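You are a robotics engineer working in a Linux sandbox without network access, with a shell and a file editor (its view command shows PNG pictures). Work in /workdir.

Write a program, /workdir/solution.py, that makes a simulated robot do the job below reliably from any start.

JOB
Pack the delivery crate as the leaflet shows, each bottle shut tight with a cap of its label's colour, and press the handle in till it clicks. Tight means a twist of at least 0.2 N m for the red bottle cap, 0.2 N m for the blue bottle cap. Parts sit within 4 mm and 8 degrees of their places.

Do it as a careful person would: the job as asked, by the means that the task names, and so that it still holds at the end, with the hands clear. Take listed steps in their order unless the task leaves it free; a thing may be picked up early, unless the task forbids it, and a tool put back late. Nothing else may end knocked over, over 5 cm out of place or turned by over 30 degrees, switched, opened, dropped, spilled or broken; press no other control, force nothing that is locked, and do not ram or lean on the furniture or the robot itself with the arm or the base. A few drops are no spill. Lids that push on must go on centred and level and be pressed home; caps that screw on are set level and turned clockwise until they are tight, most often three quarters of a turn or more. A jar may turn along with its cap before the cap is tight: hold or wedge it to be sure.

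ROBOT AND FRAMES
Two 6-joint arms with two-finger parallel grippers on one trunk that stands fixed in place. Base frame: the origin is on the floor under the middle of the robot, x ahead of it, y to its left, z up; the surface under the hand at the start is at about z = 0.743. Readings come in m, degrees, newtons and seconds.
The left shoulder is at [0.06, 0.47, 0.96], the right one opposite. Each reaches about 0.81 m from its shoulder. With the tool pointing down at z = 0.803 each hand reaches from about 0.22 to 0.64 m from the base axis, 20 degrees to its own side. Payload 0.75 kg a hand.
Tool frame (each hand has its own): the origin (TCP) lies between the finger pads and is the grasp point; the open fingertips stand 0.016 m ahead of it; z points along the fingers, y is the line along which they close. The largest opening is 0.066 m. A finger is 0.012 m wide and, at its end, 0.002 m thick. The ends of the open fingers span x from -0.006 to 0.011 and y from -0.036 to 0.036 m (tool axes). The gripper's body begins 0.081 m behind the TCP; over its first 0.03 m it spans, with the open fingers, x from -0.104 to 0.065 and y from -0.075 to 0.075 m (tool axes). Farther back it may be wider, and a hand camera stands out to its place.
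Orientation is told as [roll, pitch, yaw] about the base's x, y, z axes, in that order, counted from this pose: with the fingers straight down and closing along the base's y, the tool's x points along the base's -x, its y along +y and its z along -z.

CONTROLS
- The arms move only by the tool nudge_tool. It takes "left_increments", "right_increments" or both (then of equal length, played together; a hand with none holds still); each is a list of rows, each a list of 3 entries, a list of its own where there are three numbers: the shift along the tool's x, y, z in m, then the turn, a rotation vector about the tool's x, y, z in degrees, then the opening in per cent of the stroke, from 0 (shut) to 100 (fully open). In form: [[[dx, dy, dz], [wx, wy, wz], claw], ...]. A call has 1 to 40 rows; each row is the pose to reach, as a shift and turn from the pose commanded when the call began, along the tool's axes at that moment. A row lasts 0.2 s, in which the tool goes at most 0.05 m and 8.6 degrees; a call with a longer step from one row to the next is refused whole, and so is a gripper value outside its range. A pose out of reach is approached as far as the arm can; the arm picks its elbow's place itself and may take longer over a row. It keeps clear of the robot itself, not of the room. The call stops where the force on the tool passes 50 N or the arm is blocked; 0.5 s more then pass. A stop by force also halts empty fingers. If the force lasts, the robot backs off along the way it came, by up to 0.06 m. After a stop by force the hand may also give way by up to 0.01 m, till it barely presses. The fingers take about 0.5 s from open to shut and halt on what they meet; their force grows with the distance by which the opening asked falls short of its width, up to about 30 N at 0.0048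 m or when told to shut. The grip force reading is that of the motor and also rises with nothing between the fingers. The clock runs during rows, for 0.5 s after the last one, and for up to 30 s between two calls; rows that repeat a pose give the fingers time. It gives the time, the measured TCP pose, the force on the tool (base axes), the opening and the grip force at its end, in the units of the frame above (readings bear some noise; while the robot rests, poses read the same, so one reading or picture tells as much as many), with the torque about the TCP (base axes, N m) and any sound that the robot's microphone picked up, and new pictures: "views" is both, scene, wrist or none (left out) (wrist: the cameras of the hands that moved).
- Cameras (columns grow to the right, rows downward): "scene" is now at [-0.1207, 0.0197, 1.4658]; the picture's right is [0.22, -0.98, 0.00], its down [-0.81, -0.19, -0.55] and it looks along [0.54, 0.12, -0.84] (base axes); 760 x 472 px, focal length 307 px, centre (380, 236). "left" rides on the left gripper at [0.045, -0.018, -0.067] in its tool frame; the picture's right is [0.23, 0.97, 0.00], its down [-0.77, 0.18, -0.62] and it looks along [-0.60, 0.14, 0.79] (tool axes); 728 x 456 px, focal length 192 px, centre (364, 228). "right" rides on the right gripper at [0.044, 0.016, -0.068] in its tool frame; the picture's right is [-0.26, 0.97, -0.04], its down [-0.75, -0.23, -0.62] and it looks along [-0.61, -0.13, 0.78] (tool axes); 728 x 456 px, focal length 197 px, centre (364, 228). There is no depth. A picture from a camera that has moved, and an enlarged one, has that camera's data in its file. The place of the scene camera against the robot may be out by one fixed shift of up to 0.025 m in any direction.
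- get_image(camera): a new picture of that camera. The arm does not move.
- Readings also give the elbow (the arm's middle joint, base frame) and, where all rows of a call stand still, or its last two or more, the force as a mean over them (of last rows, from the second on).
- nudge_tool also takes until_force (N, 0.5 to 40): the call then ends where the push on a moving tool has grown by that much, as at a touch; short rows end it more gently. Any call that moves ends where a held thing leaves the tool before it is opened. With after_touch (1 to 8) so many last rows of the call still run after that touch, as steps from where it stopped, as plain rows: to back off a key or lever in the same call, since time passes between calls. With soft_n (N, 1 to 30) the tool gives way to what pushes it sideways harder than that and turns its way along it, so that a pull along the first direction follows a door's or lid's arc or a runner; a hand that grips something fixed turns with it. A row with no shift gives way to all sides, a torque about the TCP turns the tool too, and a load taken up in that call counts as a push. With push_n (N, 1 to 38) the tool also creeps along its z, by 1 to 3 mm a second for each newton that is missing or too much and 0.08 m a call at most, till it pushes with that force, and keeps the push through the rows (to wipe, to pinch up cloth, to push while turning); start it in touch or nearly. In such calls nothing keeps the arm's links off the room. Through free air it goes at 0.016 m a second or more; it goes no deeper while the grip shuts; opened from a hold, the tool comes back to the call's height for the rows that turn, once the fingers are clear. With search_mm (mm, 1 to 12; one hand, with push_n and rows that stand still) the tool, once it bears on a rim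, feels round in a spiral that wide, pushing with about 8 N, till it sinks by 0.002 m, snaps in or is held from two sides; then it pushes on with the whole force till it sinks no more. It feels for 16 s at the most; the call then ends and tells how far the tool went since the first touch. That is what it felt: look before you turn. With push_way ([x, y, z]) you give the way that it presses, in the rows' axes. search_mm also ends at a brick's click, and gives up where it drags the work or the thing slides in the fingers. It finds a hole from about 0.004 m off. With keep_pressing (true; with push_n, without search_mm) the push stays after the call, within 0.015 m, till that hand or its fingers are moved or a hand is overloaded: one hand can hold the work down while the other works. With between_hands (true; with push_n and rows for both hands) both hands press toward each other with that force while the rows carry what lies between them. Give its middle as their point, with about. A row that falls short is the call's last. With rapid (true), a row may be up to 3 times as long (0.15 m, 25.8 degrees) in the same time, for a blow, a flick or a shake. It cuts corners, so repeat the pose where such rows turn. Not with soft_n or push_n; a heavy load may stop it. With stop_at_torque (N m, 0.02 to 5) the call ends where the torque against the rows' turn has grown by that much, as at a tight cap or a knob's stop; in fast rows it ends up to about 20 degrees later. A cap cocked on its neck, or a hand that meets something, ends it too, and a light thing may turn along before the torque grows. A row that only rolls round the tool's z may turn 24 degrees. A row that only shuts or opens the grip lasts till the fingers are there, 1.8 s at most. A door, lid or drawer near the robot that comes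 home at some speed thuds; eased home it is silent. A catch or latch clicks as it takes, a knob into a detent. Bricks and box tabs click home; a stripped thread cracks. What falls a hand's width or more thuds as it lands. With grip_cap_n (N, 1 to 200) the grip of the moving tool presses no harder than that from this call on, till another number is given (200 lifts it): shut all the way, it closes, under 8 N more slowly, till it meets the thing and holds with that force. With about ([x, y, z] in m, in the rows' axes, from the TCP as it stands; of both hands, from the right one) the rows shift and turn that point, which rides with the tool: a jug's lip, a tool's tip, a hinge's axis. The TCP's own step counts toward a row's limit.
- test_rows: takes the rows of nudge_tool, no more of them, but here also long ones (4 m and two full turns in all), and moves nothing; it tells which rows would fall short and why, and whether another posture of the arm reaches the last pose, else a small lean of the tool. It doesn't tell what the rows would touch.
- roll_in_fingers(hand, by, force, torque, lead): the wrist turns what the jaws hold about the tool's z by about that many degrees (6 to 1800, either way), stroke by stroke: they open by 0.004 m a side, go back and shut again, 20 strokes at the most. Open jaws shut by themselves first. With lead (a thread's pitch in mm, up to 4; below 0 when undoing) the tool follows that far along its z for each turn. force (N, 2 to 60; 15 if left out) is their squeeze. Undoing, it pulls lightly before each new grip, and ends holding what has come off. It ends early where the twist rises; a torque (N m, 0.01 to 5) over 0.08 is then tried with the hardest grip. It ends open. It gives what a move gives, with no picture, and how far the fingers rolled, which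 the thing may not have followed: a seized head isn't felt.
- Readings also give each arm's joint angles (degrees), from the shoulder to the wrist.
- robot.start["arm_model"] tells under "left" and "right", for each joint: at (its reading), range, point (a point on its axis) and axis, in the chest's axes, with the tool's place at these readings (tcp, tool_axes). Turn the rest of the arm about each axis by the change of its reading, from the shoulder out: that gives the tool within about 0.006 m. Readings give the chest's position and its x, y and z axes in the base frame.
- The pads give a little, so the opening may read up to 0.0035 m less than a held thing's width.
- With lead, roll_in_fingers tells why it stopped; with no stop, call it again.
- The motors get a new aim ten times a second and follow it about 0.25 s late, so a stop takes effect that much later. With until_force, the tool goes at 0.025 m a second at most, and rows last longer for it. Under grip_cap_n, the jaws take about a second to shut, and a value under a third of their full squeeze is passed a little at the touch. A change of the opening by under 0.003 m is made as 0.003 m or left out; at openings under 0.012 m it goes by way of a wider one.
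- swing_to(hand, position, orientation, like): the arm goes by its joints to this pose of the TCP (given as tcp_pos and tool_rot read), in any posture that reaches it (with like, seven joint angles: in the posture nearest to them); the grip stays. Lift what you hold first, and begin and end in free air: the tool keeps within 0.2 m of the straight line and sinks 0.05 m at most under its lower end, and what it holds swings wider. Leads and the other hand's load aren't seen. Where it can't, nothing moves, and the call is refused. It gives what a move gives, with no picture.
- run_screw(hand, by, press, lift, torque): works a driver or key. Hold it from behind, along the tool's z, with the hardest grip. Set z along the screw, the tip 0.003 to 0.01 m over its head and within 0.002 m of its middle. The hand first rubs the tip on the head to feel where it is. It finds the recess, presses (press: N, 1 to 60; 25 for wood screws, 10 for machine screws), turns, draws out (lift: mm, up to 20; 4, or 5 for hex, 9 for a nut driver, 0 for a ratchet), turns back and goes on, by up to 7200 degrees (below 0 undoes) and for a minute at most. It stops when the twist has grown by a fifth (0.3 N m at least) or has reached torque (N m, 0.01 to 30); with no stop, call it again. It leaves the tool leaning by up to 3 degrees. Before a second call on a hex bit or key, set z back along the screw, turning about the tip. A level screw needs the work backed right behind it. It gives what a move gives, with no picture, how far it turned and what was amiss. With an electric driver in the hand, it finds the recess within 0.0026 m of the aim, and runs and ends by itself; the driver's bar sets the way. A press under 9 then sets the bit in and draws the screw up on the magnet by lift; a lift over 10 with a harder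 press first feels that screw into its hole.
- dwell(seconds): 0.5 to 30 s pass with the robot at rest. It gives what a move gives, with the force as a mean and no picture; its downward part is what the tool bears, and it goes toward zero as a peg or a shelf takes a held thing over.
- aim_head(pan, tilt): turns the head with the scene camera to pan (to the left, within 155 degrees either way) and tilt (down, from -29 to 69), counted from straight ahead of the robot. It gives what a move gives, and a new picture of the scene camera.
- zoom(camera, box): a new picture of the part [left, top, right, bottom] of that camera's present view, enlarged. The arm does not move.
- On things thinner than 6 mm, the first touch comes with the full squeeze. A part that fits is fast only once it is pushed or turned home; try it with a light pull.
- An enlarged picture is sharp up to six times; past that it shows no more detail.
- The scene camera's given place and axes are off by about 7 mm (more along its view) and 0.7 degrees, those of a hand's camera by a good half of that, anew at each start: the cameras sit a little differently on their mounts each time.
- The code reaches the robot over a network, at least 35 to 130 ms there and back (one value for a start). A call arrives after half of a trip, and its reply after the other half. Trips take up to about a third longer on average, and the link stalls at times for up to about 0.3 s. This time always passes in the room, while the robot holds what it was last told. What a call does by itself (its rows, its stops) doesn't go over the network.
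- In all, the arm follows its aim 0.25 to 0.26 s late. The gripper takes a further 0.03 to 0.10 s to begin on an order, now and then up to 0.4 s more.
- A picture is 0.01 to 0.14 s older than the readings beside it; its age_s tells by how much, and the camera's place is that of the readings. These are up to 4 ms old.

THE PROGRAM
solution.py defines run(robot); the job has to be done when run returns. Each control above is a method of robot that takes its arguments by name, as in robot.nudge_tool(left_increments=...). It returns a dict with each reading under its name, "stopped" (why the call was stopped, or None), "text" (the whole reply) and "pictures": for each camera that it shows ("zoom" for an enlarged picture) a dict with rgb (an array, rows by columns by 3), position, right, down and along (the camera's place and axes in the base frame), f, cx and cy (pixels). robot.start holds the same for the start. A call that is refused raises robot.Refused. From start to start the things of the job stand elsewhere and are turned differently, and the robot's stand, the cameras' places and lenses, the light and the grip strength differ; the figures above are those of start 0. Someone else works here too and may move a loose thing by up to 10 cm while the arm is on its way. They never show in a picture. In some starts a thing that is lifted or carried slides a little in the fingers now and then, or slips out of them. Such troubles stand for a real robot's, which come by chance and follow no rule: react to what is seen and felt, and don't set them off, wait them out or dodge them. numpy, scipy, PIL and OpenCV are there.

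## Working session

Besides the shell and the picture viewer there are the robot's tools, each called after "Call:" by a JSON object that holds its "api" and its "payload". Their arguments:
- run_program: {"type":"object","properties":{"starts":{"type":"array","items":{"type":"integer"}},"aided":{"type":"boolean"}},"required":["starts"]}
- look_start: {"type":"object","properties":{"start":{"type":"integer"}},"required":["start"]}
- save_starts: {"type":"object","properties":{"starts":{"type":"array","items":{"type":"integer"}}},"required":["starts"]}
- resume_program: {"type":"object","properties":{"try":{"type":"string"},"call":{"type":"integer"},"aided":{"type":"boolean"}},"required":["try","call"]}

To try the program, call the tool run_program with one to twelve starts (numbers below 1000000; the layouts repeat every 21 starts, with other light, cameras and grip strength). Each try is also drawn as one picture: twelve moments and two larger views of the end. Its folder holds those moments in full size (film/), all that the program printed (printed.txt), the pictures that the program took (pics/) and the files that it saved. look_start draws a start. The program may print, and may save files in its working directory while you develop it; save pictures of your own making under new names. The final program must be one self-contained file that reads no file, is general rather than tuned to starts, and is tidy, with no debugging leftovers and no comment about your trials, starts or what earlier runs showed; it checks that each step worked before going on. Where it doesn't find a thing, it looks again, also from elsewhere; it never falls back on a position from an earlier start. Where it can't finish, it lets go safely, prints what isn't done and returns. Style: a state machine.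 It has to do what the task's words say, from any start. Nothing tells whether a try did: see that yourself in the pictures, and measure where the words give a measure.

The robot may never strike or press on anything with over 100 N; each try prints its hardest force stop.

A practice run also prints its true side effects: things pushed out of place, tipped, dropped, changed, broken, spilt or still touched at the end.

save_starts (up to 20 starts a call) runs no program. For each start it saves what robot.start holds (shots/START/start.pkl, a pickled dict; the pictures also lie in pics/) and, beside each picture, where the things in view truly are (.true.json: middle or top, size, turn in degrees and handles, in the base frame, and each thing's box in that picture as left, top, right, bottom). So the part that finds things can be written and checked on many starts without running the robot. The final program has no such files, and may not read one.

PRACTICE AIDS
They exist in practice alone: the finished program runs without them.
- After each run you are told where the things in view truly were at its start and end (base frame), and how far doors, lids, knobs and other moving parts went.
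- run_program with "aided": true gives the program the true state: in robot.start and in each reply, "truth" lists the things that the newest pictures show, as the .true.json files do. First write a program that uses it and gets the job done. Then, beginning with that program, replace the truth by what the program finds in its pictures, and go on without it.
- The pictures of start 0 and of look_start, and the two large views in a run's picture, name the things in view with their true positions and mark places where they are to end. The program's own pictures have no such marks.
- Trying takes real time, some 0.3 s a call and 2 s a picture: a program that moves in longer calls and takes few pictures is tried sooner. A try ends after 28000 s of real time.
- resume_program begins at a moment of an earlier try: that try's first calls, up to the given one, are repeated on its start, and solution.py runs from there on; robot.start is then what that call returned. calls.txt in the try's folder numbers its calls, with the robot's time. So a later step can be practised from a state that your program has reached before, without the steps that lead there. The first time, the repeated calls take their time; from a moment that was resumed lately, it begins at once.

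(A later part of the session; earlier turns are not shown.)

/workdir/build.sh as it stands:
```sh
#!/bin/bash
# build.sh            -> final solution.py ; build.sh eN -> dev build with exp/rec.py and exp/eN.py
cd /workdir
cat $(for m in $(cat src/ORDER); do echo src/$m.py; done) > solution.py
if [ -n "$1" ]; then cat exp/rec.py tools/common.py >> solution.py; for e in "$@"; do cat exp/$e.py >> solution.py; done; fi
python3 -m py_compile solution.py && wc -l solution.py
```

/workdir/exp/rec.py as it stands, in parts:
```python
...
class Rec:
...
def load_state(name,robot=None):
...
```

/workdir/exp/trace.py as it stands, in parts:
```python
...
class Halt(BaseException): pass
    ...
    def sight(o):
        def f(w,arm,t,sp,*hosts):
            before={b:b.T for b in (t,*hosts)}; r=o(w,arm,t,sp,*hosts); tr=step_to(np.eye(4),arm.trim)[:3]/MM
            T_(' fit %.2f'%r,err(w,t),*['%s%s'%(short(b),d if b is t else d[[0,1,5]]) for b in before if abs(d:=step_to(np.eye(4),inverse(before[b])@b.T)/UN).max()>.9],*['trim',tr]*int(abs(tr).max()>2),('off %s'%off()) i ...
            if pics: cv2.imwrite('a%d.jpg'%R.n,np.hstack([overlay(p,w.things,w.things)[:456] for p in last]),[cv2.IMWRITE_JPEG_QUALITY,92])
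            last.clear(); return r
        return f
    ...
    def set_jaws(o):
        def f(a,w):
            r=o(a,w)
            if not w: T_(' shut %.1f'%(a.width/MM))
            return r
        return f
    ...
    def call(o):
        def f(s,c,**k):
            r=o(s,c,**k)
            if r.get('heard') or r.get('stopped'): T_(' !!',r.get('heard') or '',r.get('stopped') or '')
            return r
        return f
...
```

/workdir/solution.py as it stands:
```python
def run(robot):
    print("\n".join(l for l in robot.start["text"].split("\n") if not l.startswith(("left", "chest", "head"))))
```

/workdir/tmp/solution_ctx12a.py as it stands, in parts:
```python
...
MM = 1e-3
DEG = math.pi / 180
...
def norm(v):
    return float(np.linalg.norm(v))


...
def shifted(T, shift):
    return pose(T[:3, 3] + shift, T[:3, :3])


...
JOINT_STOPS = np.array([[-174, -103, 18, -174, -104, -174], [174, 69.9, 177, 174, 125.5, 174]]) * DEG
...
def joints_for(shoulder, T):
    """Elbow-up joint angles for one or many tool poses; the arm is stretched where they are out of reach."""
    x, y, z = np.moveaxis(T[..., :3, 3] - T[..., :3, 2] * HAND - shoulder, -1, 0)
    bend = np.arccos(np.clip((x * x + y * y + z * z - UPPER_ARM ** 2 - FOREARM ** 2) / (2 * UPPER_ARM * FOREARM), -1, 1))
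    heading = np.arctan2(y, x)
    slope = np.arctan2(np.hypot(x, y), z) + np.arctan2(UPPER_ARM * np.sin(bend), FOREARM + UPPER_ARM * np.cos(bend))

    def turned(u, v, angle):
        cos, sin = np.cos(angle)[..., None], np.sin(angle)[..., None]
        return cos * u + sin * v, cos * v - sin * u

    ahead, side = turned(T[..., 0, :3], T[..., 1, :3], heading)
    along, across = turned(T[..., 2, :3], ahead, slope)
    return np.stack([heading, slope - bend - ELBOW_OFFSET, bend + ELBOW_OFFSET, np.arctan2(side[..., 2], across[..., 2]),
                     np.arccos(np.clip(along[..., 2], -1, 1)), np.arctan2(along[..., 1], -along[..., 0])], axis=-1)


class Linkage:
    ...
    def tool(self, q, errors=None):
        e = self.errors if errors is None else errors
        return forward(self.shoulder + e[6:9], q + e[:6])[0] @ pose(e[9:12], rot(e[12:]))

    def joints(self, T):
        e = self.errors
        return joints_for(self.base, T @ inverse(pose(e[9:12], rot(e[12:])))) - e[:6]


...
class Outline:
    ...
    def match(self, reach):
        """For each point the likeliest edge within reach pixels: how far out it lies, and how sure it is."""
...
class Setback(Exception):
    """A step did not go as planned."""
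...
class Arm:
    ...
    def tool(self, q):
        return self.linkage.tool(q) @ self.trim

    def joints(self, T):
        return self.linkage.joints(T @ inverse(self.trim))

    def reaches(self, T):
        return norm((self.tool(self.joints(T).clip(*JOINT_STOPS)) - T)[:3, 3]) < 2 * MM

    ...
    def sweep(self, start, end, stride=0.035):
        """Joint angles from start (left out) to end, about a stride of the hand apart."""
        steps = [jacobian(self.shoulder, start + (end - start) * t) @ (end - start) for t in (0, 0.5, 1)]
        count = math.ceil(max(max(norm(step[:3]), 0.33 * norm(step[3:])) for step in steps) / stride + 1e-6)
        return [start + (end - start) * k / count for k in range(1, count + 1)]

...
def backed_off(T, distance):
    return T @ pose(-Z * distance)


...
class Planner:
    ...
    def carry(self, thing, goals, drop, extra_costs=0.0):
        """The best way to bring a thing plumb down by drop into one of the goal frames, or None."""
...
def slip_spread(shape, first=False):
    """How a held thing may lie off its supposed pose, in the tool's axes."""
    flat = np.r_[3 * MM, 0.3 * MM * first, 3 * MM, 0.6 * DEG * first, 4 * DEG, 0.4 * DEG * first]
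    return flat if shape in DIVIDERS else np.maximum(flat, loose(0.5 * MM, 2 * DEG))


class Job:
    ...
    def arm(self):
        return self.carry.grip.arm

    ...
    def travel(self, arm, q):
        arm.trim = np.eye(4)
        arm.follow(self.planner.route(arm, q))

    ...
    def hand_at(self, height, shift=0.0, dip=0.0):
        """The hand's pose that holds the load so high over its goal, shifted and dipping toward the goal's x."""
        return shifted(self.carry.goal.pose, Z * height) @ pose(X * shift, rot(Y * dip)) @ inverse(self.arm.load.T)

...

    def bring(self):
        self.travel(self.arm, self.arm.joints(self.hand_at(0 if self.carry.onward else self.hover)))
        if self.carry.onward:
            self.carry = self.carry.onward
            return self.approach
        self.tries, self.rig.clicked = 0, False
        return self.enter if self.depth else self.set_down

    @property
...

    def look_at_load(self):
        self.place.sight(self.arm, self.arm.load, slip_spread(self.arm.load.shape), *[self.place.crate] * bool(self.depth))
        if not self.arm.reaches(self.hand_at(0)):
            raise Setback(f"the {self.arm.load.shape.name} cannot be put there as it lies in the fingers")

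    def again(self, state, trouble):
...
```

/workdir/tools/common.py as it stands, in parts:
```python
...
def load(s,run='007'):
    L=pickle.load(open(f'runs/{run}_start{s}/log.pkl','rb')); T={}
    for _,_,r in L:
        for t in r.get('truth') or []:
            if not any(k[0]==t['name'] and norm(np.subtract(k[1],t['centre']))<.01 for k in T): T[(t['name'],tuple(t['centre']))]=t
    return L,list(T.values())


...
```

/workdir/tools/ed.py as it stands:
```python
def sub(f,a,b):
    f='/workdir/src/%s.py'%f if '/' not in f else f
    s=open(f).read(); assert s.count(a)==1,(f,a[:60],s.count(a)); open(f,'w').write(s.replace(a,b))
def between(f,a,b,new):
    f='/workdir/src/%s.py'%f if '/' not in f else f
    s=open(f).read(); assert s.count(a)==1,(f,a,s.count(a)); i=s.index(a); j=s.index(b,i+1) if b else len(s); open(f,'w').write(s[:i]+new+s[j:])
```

```bash
cd /workdir && grep -n "def sight" -B2 -A62 src/workplace.py; grep -n "def free_spots" -A32 src/workplace.py; grep -n "def laid_down" -A12 src/workplace.py
```

```text
281-    def map_ground(self, views):
282-        """Note how high the strange things reach: those that hide the table and are no part of the kit."""
283:        def sights(places, height):
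284-            green, strange = np.zeros((2, len(places)), int)
285-            for view in views:
286-                rows, pixels = self.open_to(view, places, height)
287-                off_green = view.outside_of(GREEN, pixels)
288-                green[rows] += off_green < -1
289-                strange[rows] += off_green > 1
290-            return green, strange
291-
292-        places = GROUND_GRID.reshape(-1, 2)
293-        green, strange = sights(places, 0)
294-        beyond_edge = self.inside_edge(places) > 0
295-        self.top = ndimage.binary_fill_holes(ndimage.binary_opening(((green > 0) & beyond_edge).reshape(GROUND_GRID.shape[:2])))
296-        covered = np.flatnonzero((strange > 4 * green) & (beyond_edge | (np.abs(places[:, 1]) > 0.58)))
297-        heights = np.zeros(len(places))
298-        for height in np.arange(0.015, 0.3, 0.015):
299-            heights[covered] = height
300-            green, strange = sights(places[covered], height)
301-            covered = covered[strange > 6 * green]
302-        self.ground = ndimage.grey_opening(heights.reshape(self.top.shape), 3)
303-
304-    def cells(self, points):
305-        return np.round((points[..., :2] - GROUND_GRID[0, 0]) / 0.01).astype(np.int32).clip(0, np.array(self.ground.shape, np.int32) - 1)
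306-
307-    def above_ground(self, points):
308-        return points[:, 2] - self.table.T[2, 3] - self.ground[tuple(self.cells(points).T)]
309-
310-    def free_spots(self, thing, point, around, count=150):
311-        """Frames for a thing on the table, lying as now or upright, with a point of it around there; and their tolls."""
312-        taken = np.uint8(~self.top | (self.ground > 0) | (GROUND_GRID[..., 0] < 0.2))
313-        for other in self.things:
314-            if other is not thing:
315-                cv2.fillConvexPoly(taken, cv2.convexHull(self.cells(other.skin)[:, ::-1].copy()), 1)
316-        room, random = ndimage.distance_transform_edt(1 - taken) * 0.01, np.random.default_rng(0)
317-        rests, spots, tolls = [self.laid_down(thing)], [], []
318-        rests += [pose(Z * self.table.T[2, 3])] * (thing.shape in SMALL_THINGS and lean_of(rests[0]) > 1)
319-        for k, rest in enumerate(rests, 1):
320-            rest = shifted(rest, -apply(rest, point * thing.scale) * (1, 1, 0))
321-            for x, y, yaw in random.normal((*around, 0), (0.09, 0.1, 9), (8000, 3)):
322-                T = upright(x, y, 0, yaw) @ rest
323-                gap = room[tuple(self.cells(apply(T, thing.shape.skin[::3] * thing.scale)).T)].min()
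324-                if gap > 0.015 and len(spots) < k * count:
325-                    spots.append(Frame(inverse(self.table.T) @ T, self.table))
326-                    tolls.append(3 * math.exp(-gap / 0.025) + LYING_TOLL * (k < len(rests)))
327-        return spots, np.array(tolls)
328-
329-    def strays(self):
330-        """The loose things that lie in or over the crate."""
331-        def is_over(thing):
332-            return (np.abs(apply(inverse(self.crate.pose), thing.skin)[:, :2]) < np.array([78, 61]) * MM * thing.scale).all(1).any()
333-
334-        return [thing for thing in self.things if thing.parent is self.table and thing.shape not in (CRATE, STAND) and is_over(thing)]
335-
336-    def crate_shifts(self):
337-        """The free frames near the crate's own in which it stays within easy reach."""
338-        def remoteness(body):
339-            return min(norm((body.middle - arm.shoulder)[:2]) for arm in self.rig.arms)
340-
341-        shifts = [rot(Z * heading * DEG) @ X * distance * MM for heading in range(0, 360, 15) for distance in range(10, 41, 10)]
342-        spots = [Body(CRATE, shifted(self.crate.T, shift), self.table, self.crate.scale) for shift in shifts]
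343-        return [spot for spot in spots if remoteness(spot) < max(0.57, remoteness(self.crate)) and self.above_ground(spot.skin).min() > -MM
344-                and min(spot.gap(thing) for thing in self.obstacles() if not thing.rides_on(self.crate)) > 8 * MM]
345-
--
402-        return share
403-
404:    def sight(self, arm, thing, spread, *beside):
405-        """Look at a thing: fit the hands to the things around it, then the thing itself. Gives how well it shows."""
406-        def borne_out(bodies):
407-            return sum(math.prod(support(body, pictures, self.things)) for body in bodies)
408-
409-        def fit_with_hands(bodies, unknowns, reaches, witnesses):
410-            """A fit that is taken back where it suits the witnesses less, or puts a hand farther off than its joints can err."""
411-            before, least = [(unknown, unknown.value) for unknown in hands + unknowns], 0.85 * borne_out(witnesses)
412-            fit(pictures, bodies, hands + unknowns, self.things, reaches, 200)
413-            if max(norm(hand.value) for hand in hands) > 5 or borne_out(witnesses) < least:
414-                for unknown, value in before:
415-                    unknown.set(value)
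416-
417-        pictures = self.look(arm, thing, *beside)
418-        if beside:
419-            self.track_crate(pictures[:2])
420-        around = [other for other in self.things if other is not thing and other.rides_on(self.table) and other.shape not in DIVIDERS]
421-        around = sorted(around, key=lambda other: norm(other.middle - thing.middle) - 2 * other.radius)[:6]
422-        hands = [Unknown(picture.eye.parent, HAND_SPREAD) for picture in pictures if picture.eye.parent]
423-        places = [Unknown(other, sliding(2 * MM, 1 * DEG) if other in beside else sliding(0.4 * MM, 0.4 * DEG))
424-                  for other in around if other.parent is self.table]
425-        fit_with_hands(around, places, (4, 2, 1), around)
426-        if self.refit(thing, spread, pictures) > 0.45:
427-            fit_with_hands(around + [thing], places + [Unknown(thing, *self.freedom(thing, 0.5 * spread))], (2, 1.5, 1), [thing])
428-        arm.trim = inverse(arm.linkage.tool(arm.q)) @ arm.hand.T
429-        share = support(thing, pictures, self.things)[0]
430-        if share > 0.5 and not thing.rides_on(self.crate) and self.proves_upended(thing, pictures):
431-            raise Setback(f"the {thing.shape.name} is the other way up")
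432-        return share
310:    def free_spots(self, thing, point, around, count=150):
311-        """Frames for a thing on the table, lying as now or upright, with a point of it around there; and their tolls."""
312-        taken = np.uint8(~self.top | (self.ground > 0) | (GROUND_GRID[..., 0] < 0.2))
313-        for other in self.things:
314-            if other is not thing:
315-                cv2.fillConvexPoly(taken, cv2.convexHull(self.cells(other.skin)[:, ::-1].copy()), 1)
316-        room, random = ndimage.distance_transform_edt(1 - taken) * 0.01, np.random.default_rng(0)
317-        rests, spots, tolls = [self.laid_down(thing)], [], []
318-        rests += [pose(Z * self.table.T[2, 3])] * (thing.shape in SMALL_THINGS and lean_of(rests[0]) > 1)
319-        for k, rest in enumerate(rests, 1):
320-            rest = shifted(rest, -apply(rest, point * thing.scale) * (1, 1, 0))
321-            for x, y, yaw in random.normal((*around, 0), (0.09, 0.1, 9), (8000, 3)):
322-                T = upright(x, y, 0, yaw) @ rest
323-                gap = room[tuple(self.cells(apply(T, thing.shape.skin[::3] * thing.scale)).T)].min()
324-                if gap > 0.015 and len(spots) < k * count:
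325-                    spots.append(Frame(inverse(self.table.T) @ T, self.table))
326-                    tolls.append(3 * math.exp(-gap / 0.025) + LYING_TOLL * (k < len(rests)))
327-        return spots, np.array(tolls)
328-
329-    def strays(self):
330-        """The loose things that lie in or over the crate."""
331-        def is_over(thing):
332-            return (np.abs(apply(inverse(self.crate.pose), thing.skin)[:, :2]) < np.array([78, 61]) * MM * thing.scale).all(1).any()
333-
334-        return [thing for thing in self.things if thing.parent is self.table and thing.shape not in (CRATE, STAND) and is_over(thing)]
335-
336-    def crate_shifts(self):
337-        """The free frames near the crate's own in which it stays within easy reach."""
338-        def remoteness(body):
339-            return min(norm((body.middle - arm.shoulder)[:2]) for arm in self.rig.arms)
340-
341-        shifts = [rot(Z * heading * DEG) @ X * distance * MM for heading in range(0, 360, 15) for distance in range(10, 41, 10)]
342-        spots = [Body(CRATE, shifted(self.crate.T, shift), self.table, self.crate.scale) for shift in shifts]
346:    def laid_down(self, thing):
347-        """The nearest pose in which a thing rests flat on the table."""
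348-        T = thing.pose
349-        k = np.abs(T[2, :3]).argmax()
350-        up = T[:3, k] * np.sign(T[2, k])
351-        R = rot(unit(np.cross(up, Z)) * math.acos(min(1.0, up[2]))) @ T[:3, :3]
352-        x, y, _ = thing.middle - R @ thing.shape.middle * thing.scale
353-        return pose((x, y, self.table.T[2, 3] - (thing.shape.corners @ R[2]).min() * thing.scale), R)
354-
355-    def clearance(self, movers, obstacles, far=0.02):
356-        """The least gap between some bodies and the obstacles or the ground."""
357-        gaps = [self.above_ground(mover.skin).min() for mover in movers]
358-        middles, radii = np.array([o.middle for o in obstacles]), np.array([o.radius for o in obstacles])
```

Call:
{"api": "resume_program", "payload": {"try": "057_start7363", "call": 522, "aided": true}}

```text
start 7363: the program ran to its end; ended at 659 s after 0 calls; force stops 0; side effects: crate red0 is still touched; picture: runs/060_start7363/film.png
truly, at the start (base frame, m): long divider middle [0.374, 0.257, 0.763], turned 66.0 degrees; short divider middle [0.34, 0.272, 0.763], turned 66.0 degrees; ice pack middle [0.471, -0.261, 0.779], turned -177.0 degrees; short divider middle [0.306, 0.288, 0.763], turned 66.0 degrees; ice pack middle [0.451, 0.275, 0.779], turned -159.0 degrees; black coffee bottle middle [0.543, -0.028, 0.798], turned -1.0 degrees; black coffee bottle middle [0.505, 0.142, 0.798], turned 169.0 degrees; milk coffee bottle middle [0.319, 0.448, 0.798], turned -81.0 degrees; milk coffee bottle middle [0.6, -0.118, 0.798], turned 107.0 degrees; red bottle cap middle [0.257, 0.124, 0.742], turned 147.0 degrees; red bottle cap middle [0.292, 0.075, 0.742], turned -81.0 degrees; blue bottle cap middle [0.205, 0.234,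 0.742], turned -52.0 degrees; blue bottle cap middle [0.212, -0.028, 0.742], turned -57.0 degrees; carrying handle middle [0.399, -0.131, 0.743], turned -86.0 degrees; delivery crate middle [0.393, 0.085, 0.765], turned -83.0 degrees; slotted stand middle [0.34, 0.272, 0.743], turned -114.0 degrees
truly, at the end (base frame, m): long divider middle [0.392, 0.082, 0.766], turned 100.0 degrees; short divider middle [0.394, 0.066, 0.766], turned -170.0 degrees; ice pack middle [0.363, 0.079, 0.788], turned -80.0 degrees; short divider middle [0.389, 0.098, 0.766], turned -170.0 degrees; ice pack middle [0.42, 0.087, 0.788], turned -81.0 degrees; black coffee bottle middle [0.332, 0.098, 0.937], turned -77.0 degrees; black coffee bottle middle [0.413, 0.131, 0.808], turned -170.0 degrees; milk coffee bottle middle [0.427, 0.042, 0.808], turned -80.0 degrees; milk coffee bottle middle [0.371, 0.033, 0.808], turned 99.0 degrees; red bottle cap middle [0.257, 0.124, 0.742], turned 147.0 degrees; red bottle cap middle [0.292, 0.075, 0.742], turned -81.0 degrees; blue bottle cap middle [0.205, 0.234, 0.742], turned -52.0 degrees; blue bottle cap middle [0.212, -0.028, 0.742], turned -57.0 degrees; carrying handle middle [0.396, -0.149, 0.743], turned -90.0 degrees; delivery crate middle [0.391, 0.082, 0.765], turned -80.0 degrees; slotted stand middle [0.336, 0.274, 0.743], turned -115.0 degrees
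time: 658.5
right_tcp_pos: [0.3164, 0.1021, 0.9985]
right_tool_rot: [-15.7, -26.0, 48.6]
right_ft_force: [-0.5, 0.5, -4.2]
right_moment: [0.1, 0.07, -0.03]
right_grip_width: 0.0242
right_grasp_force: 33.1
right_joint angles: [73.6, 57.1, 0.0, 13.8, -25.0, 91.7, 23.9]
right_elbow: [0.1399, -0.1971, 1.0731]
right hand out of reach, approached as far as the arm can: row 11 (row 11: the arm is stretched; short by 0.006 m and 0.0 degrees)
right joints allow a turn about the tool's z of: [150.0, -200.0]
```

Call:
{"api": "resume_program", "payload": {"try": "057_start7363", "call": 530, "aided": true}}

```text
start 7363: the program ran to its end; ended at 678 s after 0 calls; force stops 0; side effects: crate red0 is still touched; picture: runs/061_start7363/film.png
truly, at the start (base frame, m): long divider middle [0.374, 0.257, 0.763], turned 66.0 degrees; short divider middle [0.34, 0.272, 0.763], turned 66.0 degrees; ice pack middle [0.471, -0.261, 0.779], turned -177.0 degrees; short divider middle [0.306, 0.288, 0.763], turned 66.0 degrees; ice pack middle [0.451, 0.275, 0.779], turned -159.0 degrees; black coffee bottle middle [0.543, -0.028, 0.798], turned -1.0 degrees; black coffee bottle middle [0.505, 0.142, 0.798], turned 169.0 degrees; milk coffee bottle middle [0.319, 0.448, 0.798], turned -81.0 degrees; milk coffee bottle middle [0.6, -0.118, 0.798], turned 107.0 degrees; red bottle cap middle [0.257, 0.124, 0.742], turned 147.0 degrees; red bottle cap middle [0.292, 0.075, 0.742], turned -81.0 degrees; blue bottle cap middle [0.205, 0.234, 0.742], turned -52.0 degrees; blue bottle cap middle [0.212, -0.028, 0.742], turned -57.0 degrees; carrying handle middle [0.399, -0.131, 0.743], turned -86.0 degrees; delivery crate middle [0.393, 0.085, 0.765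], turned -83.0 degrees; slotted stand middle [0.34, 0.272, 0.743], turned -114.0 degrees
truly, at the end (base frame, m): long divider middle [0.377, 0.096, 0.766], turned 96.0 degrees; short divider middle [0.38, 0.081, 0.766], turned -174.0 degrees; ice pack middle [0.35, 0.094, 0.788], turned -83.0 degrees; short divider middle [0.376, 0.113, 0.766], turned -174.0 degrees; ice pack middle [0.407, 0.099, 0.788], turned -84.0 degrees; black coffee bottle middle [0.424, -0.003, 0.807], turned -84.0 degrees; black coffee bottle middle [0.402, 0.144, 0.808], turned -174.0 degrees; milk coffee bottle middle [0.411, 0.054, 0.808], turned -84.0 degrees; milk coffee bottle middle [0.354, 0.049, 0.808], turned 96.0 degrees; red bottle cap middle [0.257, 0.124, 0.742], turned 147.0 degrees; red bottle cap middle [0.292, 0.075, 0.742], turned -81.0 degrees; blue bottle cap middle [0.205, 0.234, 0.742], turned -52.0 degrees; blue bottle cap middle [0.212, -0.028, 0.742], turned -57.0 degrees; carrying handle middle [0.396, -0.16, 0.743], turned -94.0 degrees; delivery crate middle [0.377, 0.097, 0.765], turned -84.0 degrees; slotted stand middle [0.336, 0.274, 0.743], turned -115.0 degrees
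time: 678.5
right_tcp_pos: [0.4125, 0.0147, 0.8683]
right_tool_rot: [-20.5, -17.0, 43.5]
right_ft_force: [3.6, -6.0, 4.2]
right_moment: [-0.58, -0.44, -0.38]
right_grip_width: 0.0242
right_grasp_force: 33.1
right_joint angles: [62.0, 50.5, 0.0, 50.6, -26.2, 71.4, 28.4]
right_elbow: [0.1859, -0.2321, 1.1051]
right joints allow a turn about the tool's z of: [140.0, -200.0]
```

Call:
{"api": "resume_program", "payload": {"try": "057_start7363", "call": 528, "aided": true}}

```text
start 7363: the program ran to its end; ended at 669 s after 0 calls; force stops 0; side effects: crate red0 is still touched; picture: runs/062_start7363/film.png
truly, at the start (base frame, m): long divider middle [0.374, 0.257, 0.763], turned 66.0 degrees; short divider middle [0.34, 0.272, 0.763], turned 66.0 degrees; ice pack middle [0.471, -0.261, 0.779], turned -177.0 degrees; short divider middle [0.306, 0.288, 0.763], turned 66.0 degrees; ice pack middle [0.451, 0.275, 0.779], turned -159.0 degrees; black coffee bottle middle [0.543, -0.028, 0.798], turned -1.0 degrees; black coffee bottle middle [0.505, 0.142, 0.798], turned 169.0 degrees; milk coffee bottle middle [0.319, 0.448, 0.798], turned -81.0 degrees; milk coffee bottle middle [0.6, -0.118, 0.798], turned 107.0 degrees; red bottle cap middle [0.257, 0.124, 0.742], turned 147.0 degrees; red bottle cap middle [0.292, 0.075, 0.742], turned -81.0 degrees; blue bottle cap middle [0.205, 0.234, 0.742], turned -52.0 degrees; blue bottle cap middle [0.212, -0.028, 0.742], turned -57.0 degrees; carrying handle middle [0.399, -0.131, 0.743], turned -86.0 degrees; delivery crate middle [0.393, 0.085, 0.765], turned -83.0 degrees; slotted stand middle [0.34, 0.272, 0.743], turned -114.0 degrees
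truly, at the end (base frame, m): long divider middle [0.391, 0.083, 0.766], turned 100.0 degrees; short divider middle [0.394, 0.067, 0.766], turned -170.0 degrees; ice pack middle [0.363, 0.079, 0.788], turned -80.0 degrees; short divider middle [0.388, 0.099, 0.766], turned -170.0 degrees; ice pack middle [0.42, 0.087, 0.788], turned -81.0 degrees; black coffee bottle middle [0.441, -0.015, 0.812], turned -82.0 degrees; black coffee bottle middle [0.413, 0.131, 0.808], turned -170.0 degrees; milk coffee bottle middle [0.427, 0.043, 0.808], turned -80.0 degrees; milk coffee bottle middle [0.371, 0.034, 0.808], turned 99.0 degrees; red bottle cap middle [0.257, 0.124, 0.742], turned 147.0 degrees; red bottle cap middle [0.292, 0.075, 0.742], turned -81.0 degrees; blue bottle cap middle [0.205, 0.234, 0.742], turned -52.0 degrees; blue bottle cap middle [0.212, -0.028, 0.742], turned -57.0 degrees; carrying handle middle [0.396, -0.149, 0.743], turned -90.0 degrees; delivery crate middle [0.391, 0.083, 0.765], turned -80.0 degrees; slotted stand middle [0.336, 0.274, 0.743], turned -115.0 degrees
time: 668.6
right_tcp_pos: [0.4302, -0.002, 0.8746]
right_tool_rot: [-17.1, -19.9, 44.6]
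right_ft_force: [1.4, -4.2, -0.4]
right_moment: [-0.08, -0.35, -0.07]
right_grip_width: 0.0242
right_grasp_force: 33.1
right_joint angles: [58.7, 44.8, 0.0, 60.1, -24.3, 62.3, 26.0]
right_elbow: [0.1919, -0.2531, 1.1311]
right joints allow a turn about the tool's z of: [150.0, -200.0]
```

```bash
cd /workdir; sed -n 306,395p src/planner.py
```

```text
        raise Setback(f"no hand can press the {thing.shape.name}")

    def gap_at(self, arm, q, obstacles):
        hand = Frame(arm.tool(q))
        movers = arm.gripper(hand, max(arm.width, arm.opening)) + arm.limbs(q)[1:]
        if arm.load:
            movers.append(Body(arm.load.shape, arm.load.T, hand, arm.load.scale))
        return self.place.clearance(movers, obstacles)

    def lift_off(self, arm):
        """Poses that lift a load. One that may be too far out for the shoulder is first drawn in low, where the table can help."""
        def is_free(T):
            return strain(arm, T, 0) < math.inf and self.gap_at(arm, arm.joints(T), obstacles) >= room

        start, obstacles = shifted(arm.hand.T, 0.01 * Z), self.place.obstacles(arm.load)
        room = min(8 * MM, self.gap_at(arm, arm.joints(start), obstacles))
        poses, inward = [start], unit((arm.shoulder - start[:3, 3]) * (1, 1, 0))
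        if room > 2 * MM and arm.torques(arm.q)[1] > EASY_TORQUE:
            for way in (rot(Z * heading * DEG) @ inward for heading in range(-75, 76, 15)):
                poses += itertools.takewhile(is_free, (shifted(start, way * distance * MM) for distance in range(10, 121, 10)))
        best = min(poses, key=lambda T: max(arm.torques(arm.joints(T))[1], EASY_TORQUE) + 2 * norm(T - start))
        return [start, best] * (best is not start) + [shifted(best, 0.015 * Z)]

    def landing(self, arm):
        """The hand's pose, plumb under the present one, in which it or its load first meets something."""
        T, obstacles = arm.hand.T, self.place.obstacles(arm.load)
        while self.gap_at(arm, arm.joints(T), obstacles) > 0:
            T = shifted(T, -2 * MM * Z)
        return T

    def route(self, arm, end):
        """Joint angles that lead the arm through free air to those of end, with as much room around it as there is."""
        for room, sidestep in ((12, False), (7, False), (12, True), (7, True), (3, False), (3, True)):
            if path := self.route_with(arm, end, room * MM, sidestep):
                return path
        raise Setback(f"the {arm.side} arm has no free way")

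    def route_with(self, arm, end, room, sidestep):
        """A route no higher than needed that keeps this room except near its ends, and keeps bottles upright; or None."""
        def rising(q, level, retreat):
            """Corners from q up to a level: plumb as far as the arm reaches, then toward the shoulder."""
            T = arm.tool(q)
            wrist = apply(T, -HAND * Z) - arm.linkage.base
            radius, rise = norm(wrist[:2]), max(0, level - T[2, 3])
            plumb = np.clip(math.sqrt(max(0, REACH ** 2 - radius ** 2)) - wrist[2], 0, rise)
            needed = max(0, radius - math.sqrt(REACH ** 2 - (wrist[2] + rise) ** 2))
            moves = (plumb, 0), (rise, needed), (rise, max(needed, min(retreat, radius - 0.25)))
            return [arm.joints(shifted(T, Z * up - unit(wrist * (1, 1, 0)) * back)) for up, back in moves]

        obstacles, legs = self.place.obstacles(arm.load) + self.place.rig.other(arm).parts(), {}
        ends = [(arm.tool(q)[:3, 3], self.gap_at(arm, q, obstacles)) for q in (arm.q, end)]
        may_spill = arm.load and arm.load.shape in BOTTLE.values() and lean_of(arm.load.pose) < 12 * DEG

        def is_free(q):
            wanted = min(gap - 4.5 * MM + room / 4 + 0.08 * norm((arm.tool(q)[:3, 3] - point) * (1, 1, 0.1)) for point, gap in ends)
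            tipped = may_spill and lean_of(arm.tool(q) @ arm.load.T) > 15 * DEG
            return not tipped and self.gap_at(arm, q, obstacles) >= min(wanted, room)

        def leg(a, b):
            key = tuple(np.r_[a, b].round(4))
            if key not in legs:
                legs[key] = None
                for move in (arm.swing, arm.sweep):
                    steps = move(a, b, 0.012)
                    if steps and all(is_free(q) for k in (2, 0, 1, 3) for q in steps[k::4]):
                        legs[key] = steps[::-3][::-1] + [b]
                        break
            return legs[key]

        def through(first, corners, last):
            corners = [first, *np.clip(corners, JOINT_LOW - 2 * DEG, JOINT_HIGH + 2 * DEG), last]
            pairs = [(a, b) for a, b in zip(corners, corners[1:]) if np.abs(a - b).max() > 1e-4]
            return all(leg(a, b) for a, b in pairs) and ([q for a, b in pairs for q in leg(a, b)] or [last])

        def in_the_open(q):
            """Joint angles level with q and near it, from which the arm can rise."""
            for distance, heading in itertools.product((0, 0.03, 0.06, 0.1), range(0, 360, 45)):
                aside = arm.joints(shifted(arm.tool(q), rot(Z * heading * DEG) @ X * distance))
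                *corners, top = rising(aside, arm.tool(q)[2, 3] + 0.14, 0)
                if through(q, [aside] + corners, top):
                    return aside
            return q

        lowest = min(point[2] for point, _ in ends)
        first, last = (in_the_open(q) if sidestep else q for q in (arm.q, end))
        for retreat, level in itertools.product((0, 0.08, 0.2), np.arange(lowest, max(1.15, lowest + 0.1), 0.02)):
            corners = rising(first, level, retreat) + rising(last, level, retreat)[::-1]
            if path := through(arm.q, [first] * sidestep + corners + [last] * sidestep, end):
                return path
        return None
```

```bash
cd /workdir && cd tools && cat > t91.py <<'E'
# distinct extra lines in the replies of recorded runs
from dev import *
import glob,re,collections
C=collections.Counter(); where=collections.defaultdict(list)
for f in sorted(x for p in sys.argv[1:] for x in glob.glob(f'../runs/{p}*/log.pkl')):
    with open(f,'rb') as h:
        k=-1
        while True:
            try: c,a,r=pickle.load(h)
            except Exception: break
            k+=1
            for l in r.get('text','').split('\n'):
                if l and not re.match(r'(left|right)_|chest|head|time',l):
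                    key=re.sub(r'-?[\d.]+','N',l)[:170]; C[key]+=1; where[key].append(f.split('/')[2][-4:]+'@%d'%k)
for k,n in C.most_common(): print(n,k,where[k][:6] if n<30 else '')
E
export OMP_NUM_THREADS=1; ls ../runs/*/log.pkl | wc -l; timeout 550 python3 t91.py 0 | cut -c1-300 | head -50
```

```text
55
3558 left joints allow a turn about the tool's z of: [N, N] 
2581 N times; it has an f, cx and cy of its own 
1680 taken 
886 right joints allow a turn about the tool's z of: [N, N] 
30 stops so far: N 
9 heard: snap ['art3@12', '5251@1125', '5254@1093', '5256@1086', '5257@1166', '5261@1184']
8 stopped in row N (left hand): the arm was blocked; the commanded pose is now the measured one ['art1@3', 'art1@6', 'art1@9', 'art1@12', 'art1@1', 'art1@10']
4 stopped in row N (left hand): the held thing left the tool; the commanded pose is now the measured one ['rt12@0', '5257@361', '5257@421', '5261@785']
1 heard: thud ['rt18@102']
```

```bash
cd /workdir && cp tmp/solution_ctx12a.py solution.py && rm -rf runs/*/pics && grep -n -E "options|= (self\.)?(arm\.)?(glide|follow|send)\(|\.(glide|follow|send)\(.*\)\[" src/*.py | cut -c1-170; cd tools && cat > t92.py <<'E'
# reach margins at each 'bring' state of recorded runs
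from dev import *
import glob
rows=[]
for d in sorted(x for p in sys.argv[1:] for x in glob.glob(f'../runs/{p}*')):
    for l in open(d+'/trace.txt'):
        l=l.split()
        if l[1] in('BRING','ENTER') and os.path.exists(f'{d}/s{l[0]}.pkl'):
            job,name=load_state(f'{d}/s{l[0]}.pkl')
            if not job.arm.load: continue
            a=job.arm; out=[]
            for h in (0,job.depth,job.hover):
                T=job.hand_at(h); q=a.joints(T); out+=[q[1]/DEG,q[2]/DEG,norm((a.tool(q.clip(*JOINT_STOPS))-T)[:3,3])/MM]
            rows.append((d[-4:],l[0],l[1],a.load.shape.name,np.array(out)))
print(len(rows))
for r in rows:
    if r[4][[1,4,7]].min()<27 or r[4][[2,5,8]].max()>.3 or r[4][[0,3,6]].max()>68: print(*r[:4],r[4].round(1))
E
export OMP_NUM_THREADS=1; timeout 550 python3 t92.py 053 051
```

```text
src/arms.py:113:    def send(self, aims, **options):
src/arms.py:122:            reply = self.rig.call("nudge_tool", **{self.side + "_increments": rows}, **options)
src/arms.py:128:    def follow(self, path, press=0.0, **options):
src/arms.py:136:        return self.send(aims, **options)
src/arms.py:138:    def glide(self, *poses, speed=0.1, **options):
src/arms.py:141:        return self.follow([self.joints(T) for T in line], **options)
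src/job.py:220:            arm.glide(shifted(goal, (goal - arm.hand.T)[:3, 3] * (1, 1, 0)), speed=0.02)
src/planner.py:246:        options, obstacles = [], self.place.obstacles(thing)
src/planner.py:251:            options.append(([other for other in movable if any(body.rides_on(other) for body in near)], room))
src/planner.py:252:        for blockers, room in sorted(options, key=lambda option: len(option[0]))[:8]:
src/planner.py:301:        options = [(cost + 2 * abs(touch[1, 2]), arm, touch) for arm in self.place.rig.arms
src/planner.py:303:        for cost, arm, touch in sorted(options, key=lambda option: option[0]):
403
```

```bash
cd /workdir && PYTHONPATH=tools python3 - <<'E'
from ed import *
sub('arms','''    def send(self, aims, **options):
        """Command these poses, a row each. Gives the last reply."""
''','''    def break_off(self, reason):
        """End a move that did not run as it was sent; what is commanded now is unknown."""
        self.commanded = None
        raise Setback(f"the {self.side} arm was stopped: {reason}")

    def send(self, aims):
        """Command these poses, a row each."""
''')
sub('arms','''            reply = self.rig.call("nudge_tool", **{self.side + "_increments": rows}, **options)
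            self.commanded = None if reply["stopped"] else part[-1]
            if reply["stopped"]:
                raise Setback(f"the {self.side} arm was stopped: {reply['stopped']}")
        return reply

    def follow(self, path, press=0.0, **options):
''','''            reply = self.rig.call("nudge_tool", **{self.side + "_increments": rows})
            if reply["stopped"] or "out of reach" in reply["text"]:
                self.break_off(reply["stopped"] or "a row was out of reach")
            self.commanded = part[-1]

    def follow(self, path, press=0.0):
''')
sub('arms','''        return self.send(aims, **options)

    def glide(self, *poses, speed=0.1, **options):
''','''        self.send(aims)
        if norm((self.hand.T - self.tool(path[-1]))[:3, 3]) > 0.03:
            self.break_off("the hand is far from where it was sent")

    def glide(self, *poses, speed=0.1, press=0.0):
''')
sub('arms','return self.follow([self.joints(T) for T in line], **options)','self.follow([self.joints(T) for T in line], press)')
sub('geom','''    """Elbow-up joint angles for one or many tool poses; the arm is stretched where they are out of reach."""
''','''    """Elbow-up joint angles for one or many tool poses; the elbow is at its stop where they are out of reach."""
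''')
sub('geom','''    heading = np.arctan2(y, x)
''','''    bend, heading = np.maximum(bend, JOINT_STOPS[0, 2] - ELBOW_OFFSET), np.arctan2(y, x)
''')
sub('job','''    def bring(self):
        self.travel(self.arm, self.arm.joints(self.hand_at(0 if self.carry.onward else self.hover)))
        if self.carry.onward:
            self.carry = self.carry.onward
            return self.approach
''','''    def bring(self):
        if self.carry.onward:
            self.travel(self.arm, self.arm.joints(self.hand_at(0)))
            self.carry = self.carry.onward
            return self.approach
        self.check_reach(0, self.depth)
        self.travel(self.arm, self.arm.joints(self.hand_at(self.hover)))
''')
sub('job','''    def look_at_load(self):
        self.place.sight(self.arm, self.arm.load, slip_spread(self.arm.load.shape), *[self.place.crate] * bool(self.depth))
        if not self.arm.reaches(self.hand_at(0)):
            raise Setback(f"the {self.arm.load.shape.name} cannot be put there as it lies in the fingers")
''','''    def check_reach(self, *heights):
        if not all(self.arm.reaches(self.hand_at(height)) for height in heights):
            raise Setback(f"the {self.arm.load.shape.name} cannot be put there as it lies in the fingers")

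    def look_at_load(self):
        self.place.sight(self.arm, self.arm.load, slip_spread(self.arm.load.shape), *[self.place.crate] * bool(self.depth))
        self.check_reach(0)
''')
E
diff -r tmp/src_ctx11a src | grep -c '^[<>]'; grep -n -E "send|follow|glide" exp/trace.py | head
cat > exp/e24.py <<'E'
def run(robot):
    R=Rec(robot); job=Job(R); a=job.rig.right
    for arm in job.rig.arms: arm.follow(arm.sweep(arm.q,arm.home))
    home=a.commanded; print('home',a.hand.T[:3,3]*1000)
    try: a.send([shifted(home,Z*.42),home])
    except Setback as e: print('setback',e)
    print(R.last['text'].split('\n')[-3:],R.last['stopped'],a.hand.T[:3,3]*1000,a.q/DEG,a.posture)
    a.set_jaws(STROKE); print('after resync',a.hand.T[:3,3]*1000)
    a.glide(backed_off(a.hand.T,0.02),speed=0.05); print('backed off',a.hand.T[:3,3]*1000)
    a.follow(a.sweep(a.q,a.home)); print('home again',a.hand.T[:3,3]*1000,a.at_home)
    a.commanded=shifted(a.commanded,-Z*.06)
    try: a.glide(shifted(a.hand.T,Z*.01))
    except Setback as e: print('setback',e)
    a.follow(a.sweep(a.q,a.home)); print('home again',a.hand.T[:3,3]*1000,a.at_home)
E
./build.sh e24
```

```text
43
32:    def follow(o):
75:    for cls,name,make in [(Workplace,'look',look),(Workplace,'sight',sight),(Workplace,'take_stock',stock),(Workplace,'search',stock),(Arm,'follow',follow),(Arm,'set_jaws',set_jaws),(Arm,'twist',twist),(Rig,'call',call),(Planner,'stroke',stroke)]+[(Job,n,state) for n in STATES]: _wrap(cls,name,make)
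2562 solution.py
```

Call:
{"api": "run_program", "payload": {"starts": [0], "aided": true}}

```text
start 0: the program ran to its end; ended at 21 s after 12 calls; force stops 0; side effects: none; picture: runs/063_start0/film.png
truly, at the start (base frame, m): long divider middle [0.394, 0.232, 0.775], turned -102.0 degrees; short divider middle [0.354, 0.241, 0.775], turned 78.0 degrees; ice pack middle [0.482, 0.37, 0.792], turned -169.0 degrees; short divider middle [0.314, 0.249, 0.775], turned -102.0 degrees; ice pack middle [0.618, 0.081, 0.792], turned -132.0 degrees; black coffee bottle middle [0.655, 0.202, 0.814], turned -157.0 degrees; black coffee bottle middle [0.603, 0.273, 0.814], turned -136.0 degrees; milk coffee bottle middle [0.663, -0.086, 0.814], turned 57.0 degrees; milk coffee bottle middle [0.534, -0.224, 0.814], turned 103.0 degrees; red bottle cap middle [0.541, 0.193, 0.752], turned -50.0 degrees; red bottle cap middle [0.357, 0.447, 0.752], turned -148.0 degrees; blue bottle cap middle [0.37, -0.092, 0.752], turned -2.0 degrees; blue bottle cap middle [0.345, -0.036, 0.752], turned -106.0 degrees; carrying handle middle [0.393, -0.231, 0.754], turned -95.0 degrees; delivery crate middle [0.481, 0.056, 0.777], turned -91.0 degrees; slotted stand middle [0.354, 0.241, 0.754], turned -102.0 degrees
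truly, at the end (base frame, m): long divider middle [0.394, 0.232, 0.775], turned -102.0 degrees; short divider middle [0.354, 0.241, 0.775], turned 78.0 degrees; ice pack middle [0.482, 0.37, 0.792], turned -169.0 degrees; short divider middle [0.314, 0.249, 0.775], turned -102.0 degrees; ice pack middle [0.618, 0.081, 0.792], turned -132.0 degrees; black coffee bottle middle [0.655, 0.202, 0.814], turned -157.0 degrees; black coffee bottle middle [0.603, 0.273, 0.814], turned -136.0 degrees; milk coffee bottle middle [0.663, -0.086, 0.814], turned 57.0 degrees; milk coffee bottle middle [0.534, -0.224, 0.814], turned 103.0 degrees; red bottle cap middle [0.541, 0.193, 0.752], turned -50.0 degrees; red bottle cap middle [0.357, 0.447, 0.752], turned -148.0 degrees; blue bottle cap middle [0.37, -0.092, 0.752], turned -2.0 degrees; blue bottle cap middle [0.345, -0.036, 0.752], turned -106.0 degrees; carrying handle middle [0.393, -0.231, 0.754], turned -95.0 degrees; blue drip filter middle [0.316, -0.397, 0.773], turned -96.0 degrees; red drip filter middle [0.436, -0.393, 0.773], turned -91.0 degrees
home [ 341.1 -390.2 1089.6]
setback the right arm was stopped: a row was out of reach
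['chest position: [-0.0001, -0.0001, 0.96]', 'chest axes: [[1.0, 0.0, 0.0], [0.0, 1.0, 0.0], [0.0, 0.0, 1.0]]', 'head pan, tilt: [12.8, 56.7]'] None [ 343.62 -391.87 1376.03] [ -9.82   6.58  18.    50.15 125.08 -28.49] [-9.9, 7.5, 0.0, 16.1, 50.7, 125.7, -27.7]
after resync [ 343.3  -391.96 1375.67]
backed off [ 332.8 -400.4 1382.1]
home again [ 340.9 -390.5 1090.9] True
setback the right arm was stopped: the hand is far from where it was sent
home again [ 339.3 -389.9 1089.6] True
```

```bash
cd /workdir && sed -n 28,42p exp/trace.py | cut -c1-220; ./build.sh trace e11
```

```text
            T_(' fit %.2f'%r,err(w,t),*['%s%s'%(short(b),d if b is t else d[[0,1,5]]) for b in before if abs(d:=step_to(np.eye(4),inverse(before[b])@b.T)/UN).max()>.9],*['trim',tr]*int(abs(tr).max()>2),('off %s'%off()) i
            if pics: cv2.imwrite('a%d.jpg'%R.n,np.hstack([overlay(p,w.things,w.things)[:456] for p in last]),[cv2.IMWRITE_JPEG_QUALITY,92])
            last.clear(); return r
        return f
    def follow(o):
        def f(a,path,*b,**k):
            r=o(a,path,*b,**k); e=step_to(a.tool(path[-1]),a.hand.T)/UN; near=a.load and norm(off()[:3])<100
            if abs(e).max()>3.5 or near or abs(a.force).max()>12: T_(' move',*(['off',off()] if near else ['err',e]),'F',a.force.round().astype(int),'w %.1f'%(a.width/MM))
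            return r
        return f
    def set_jaws(o):
        def f(a,w):
            r=o(a,w)
            if not w: T_(' shut %.1f'%(a.width/MM))
            return r
2637 solution.py
```

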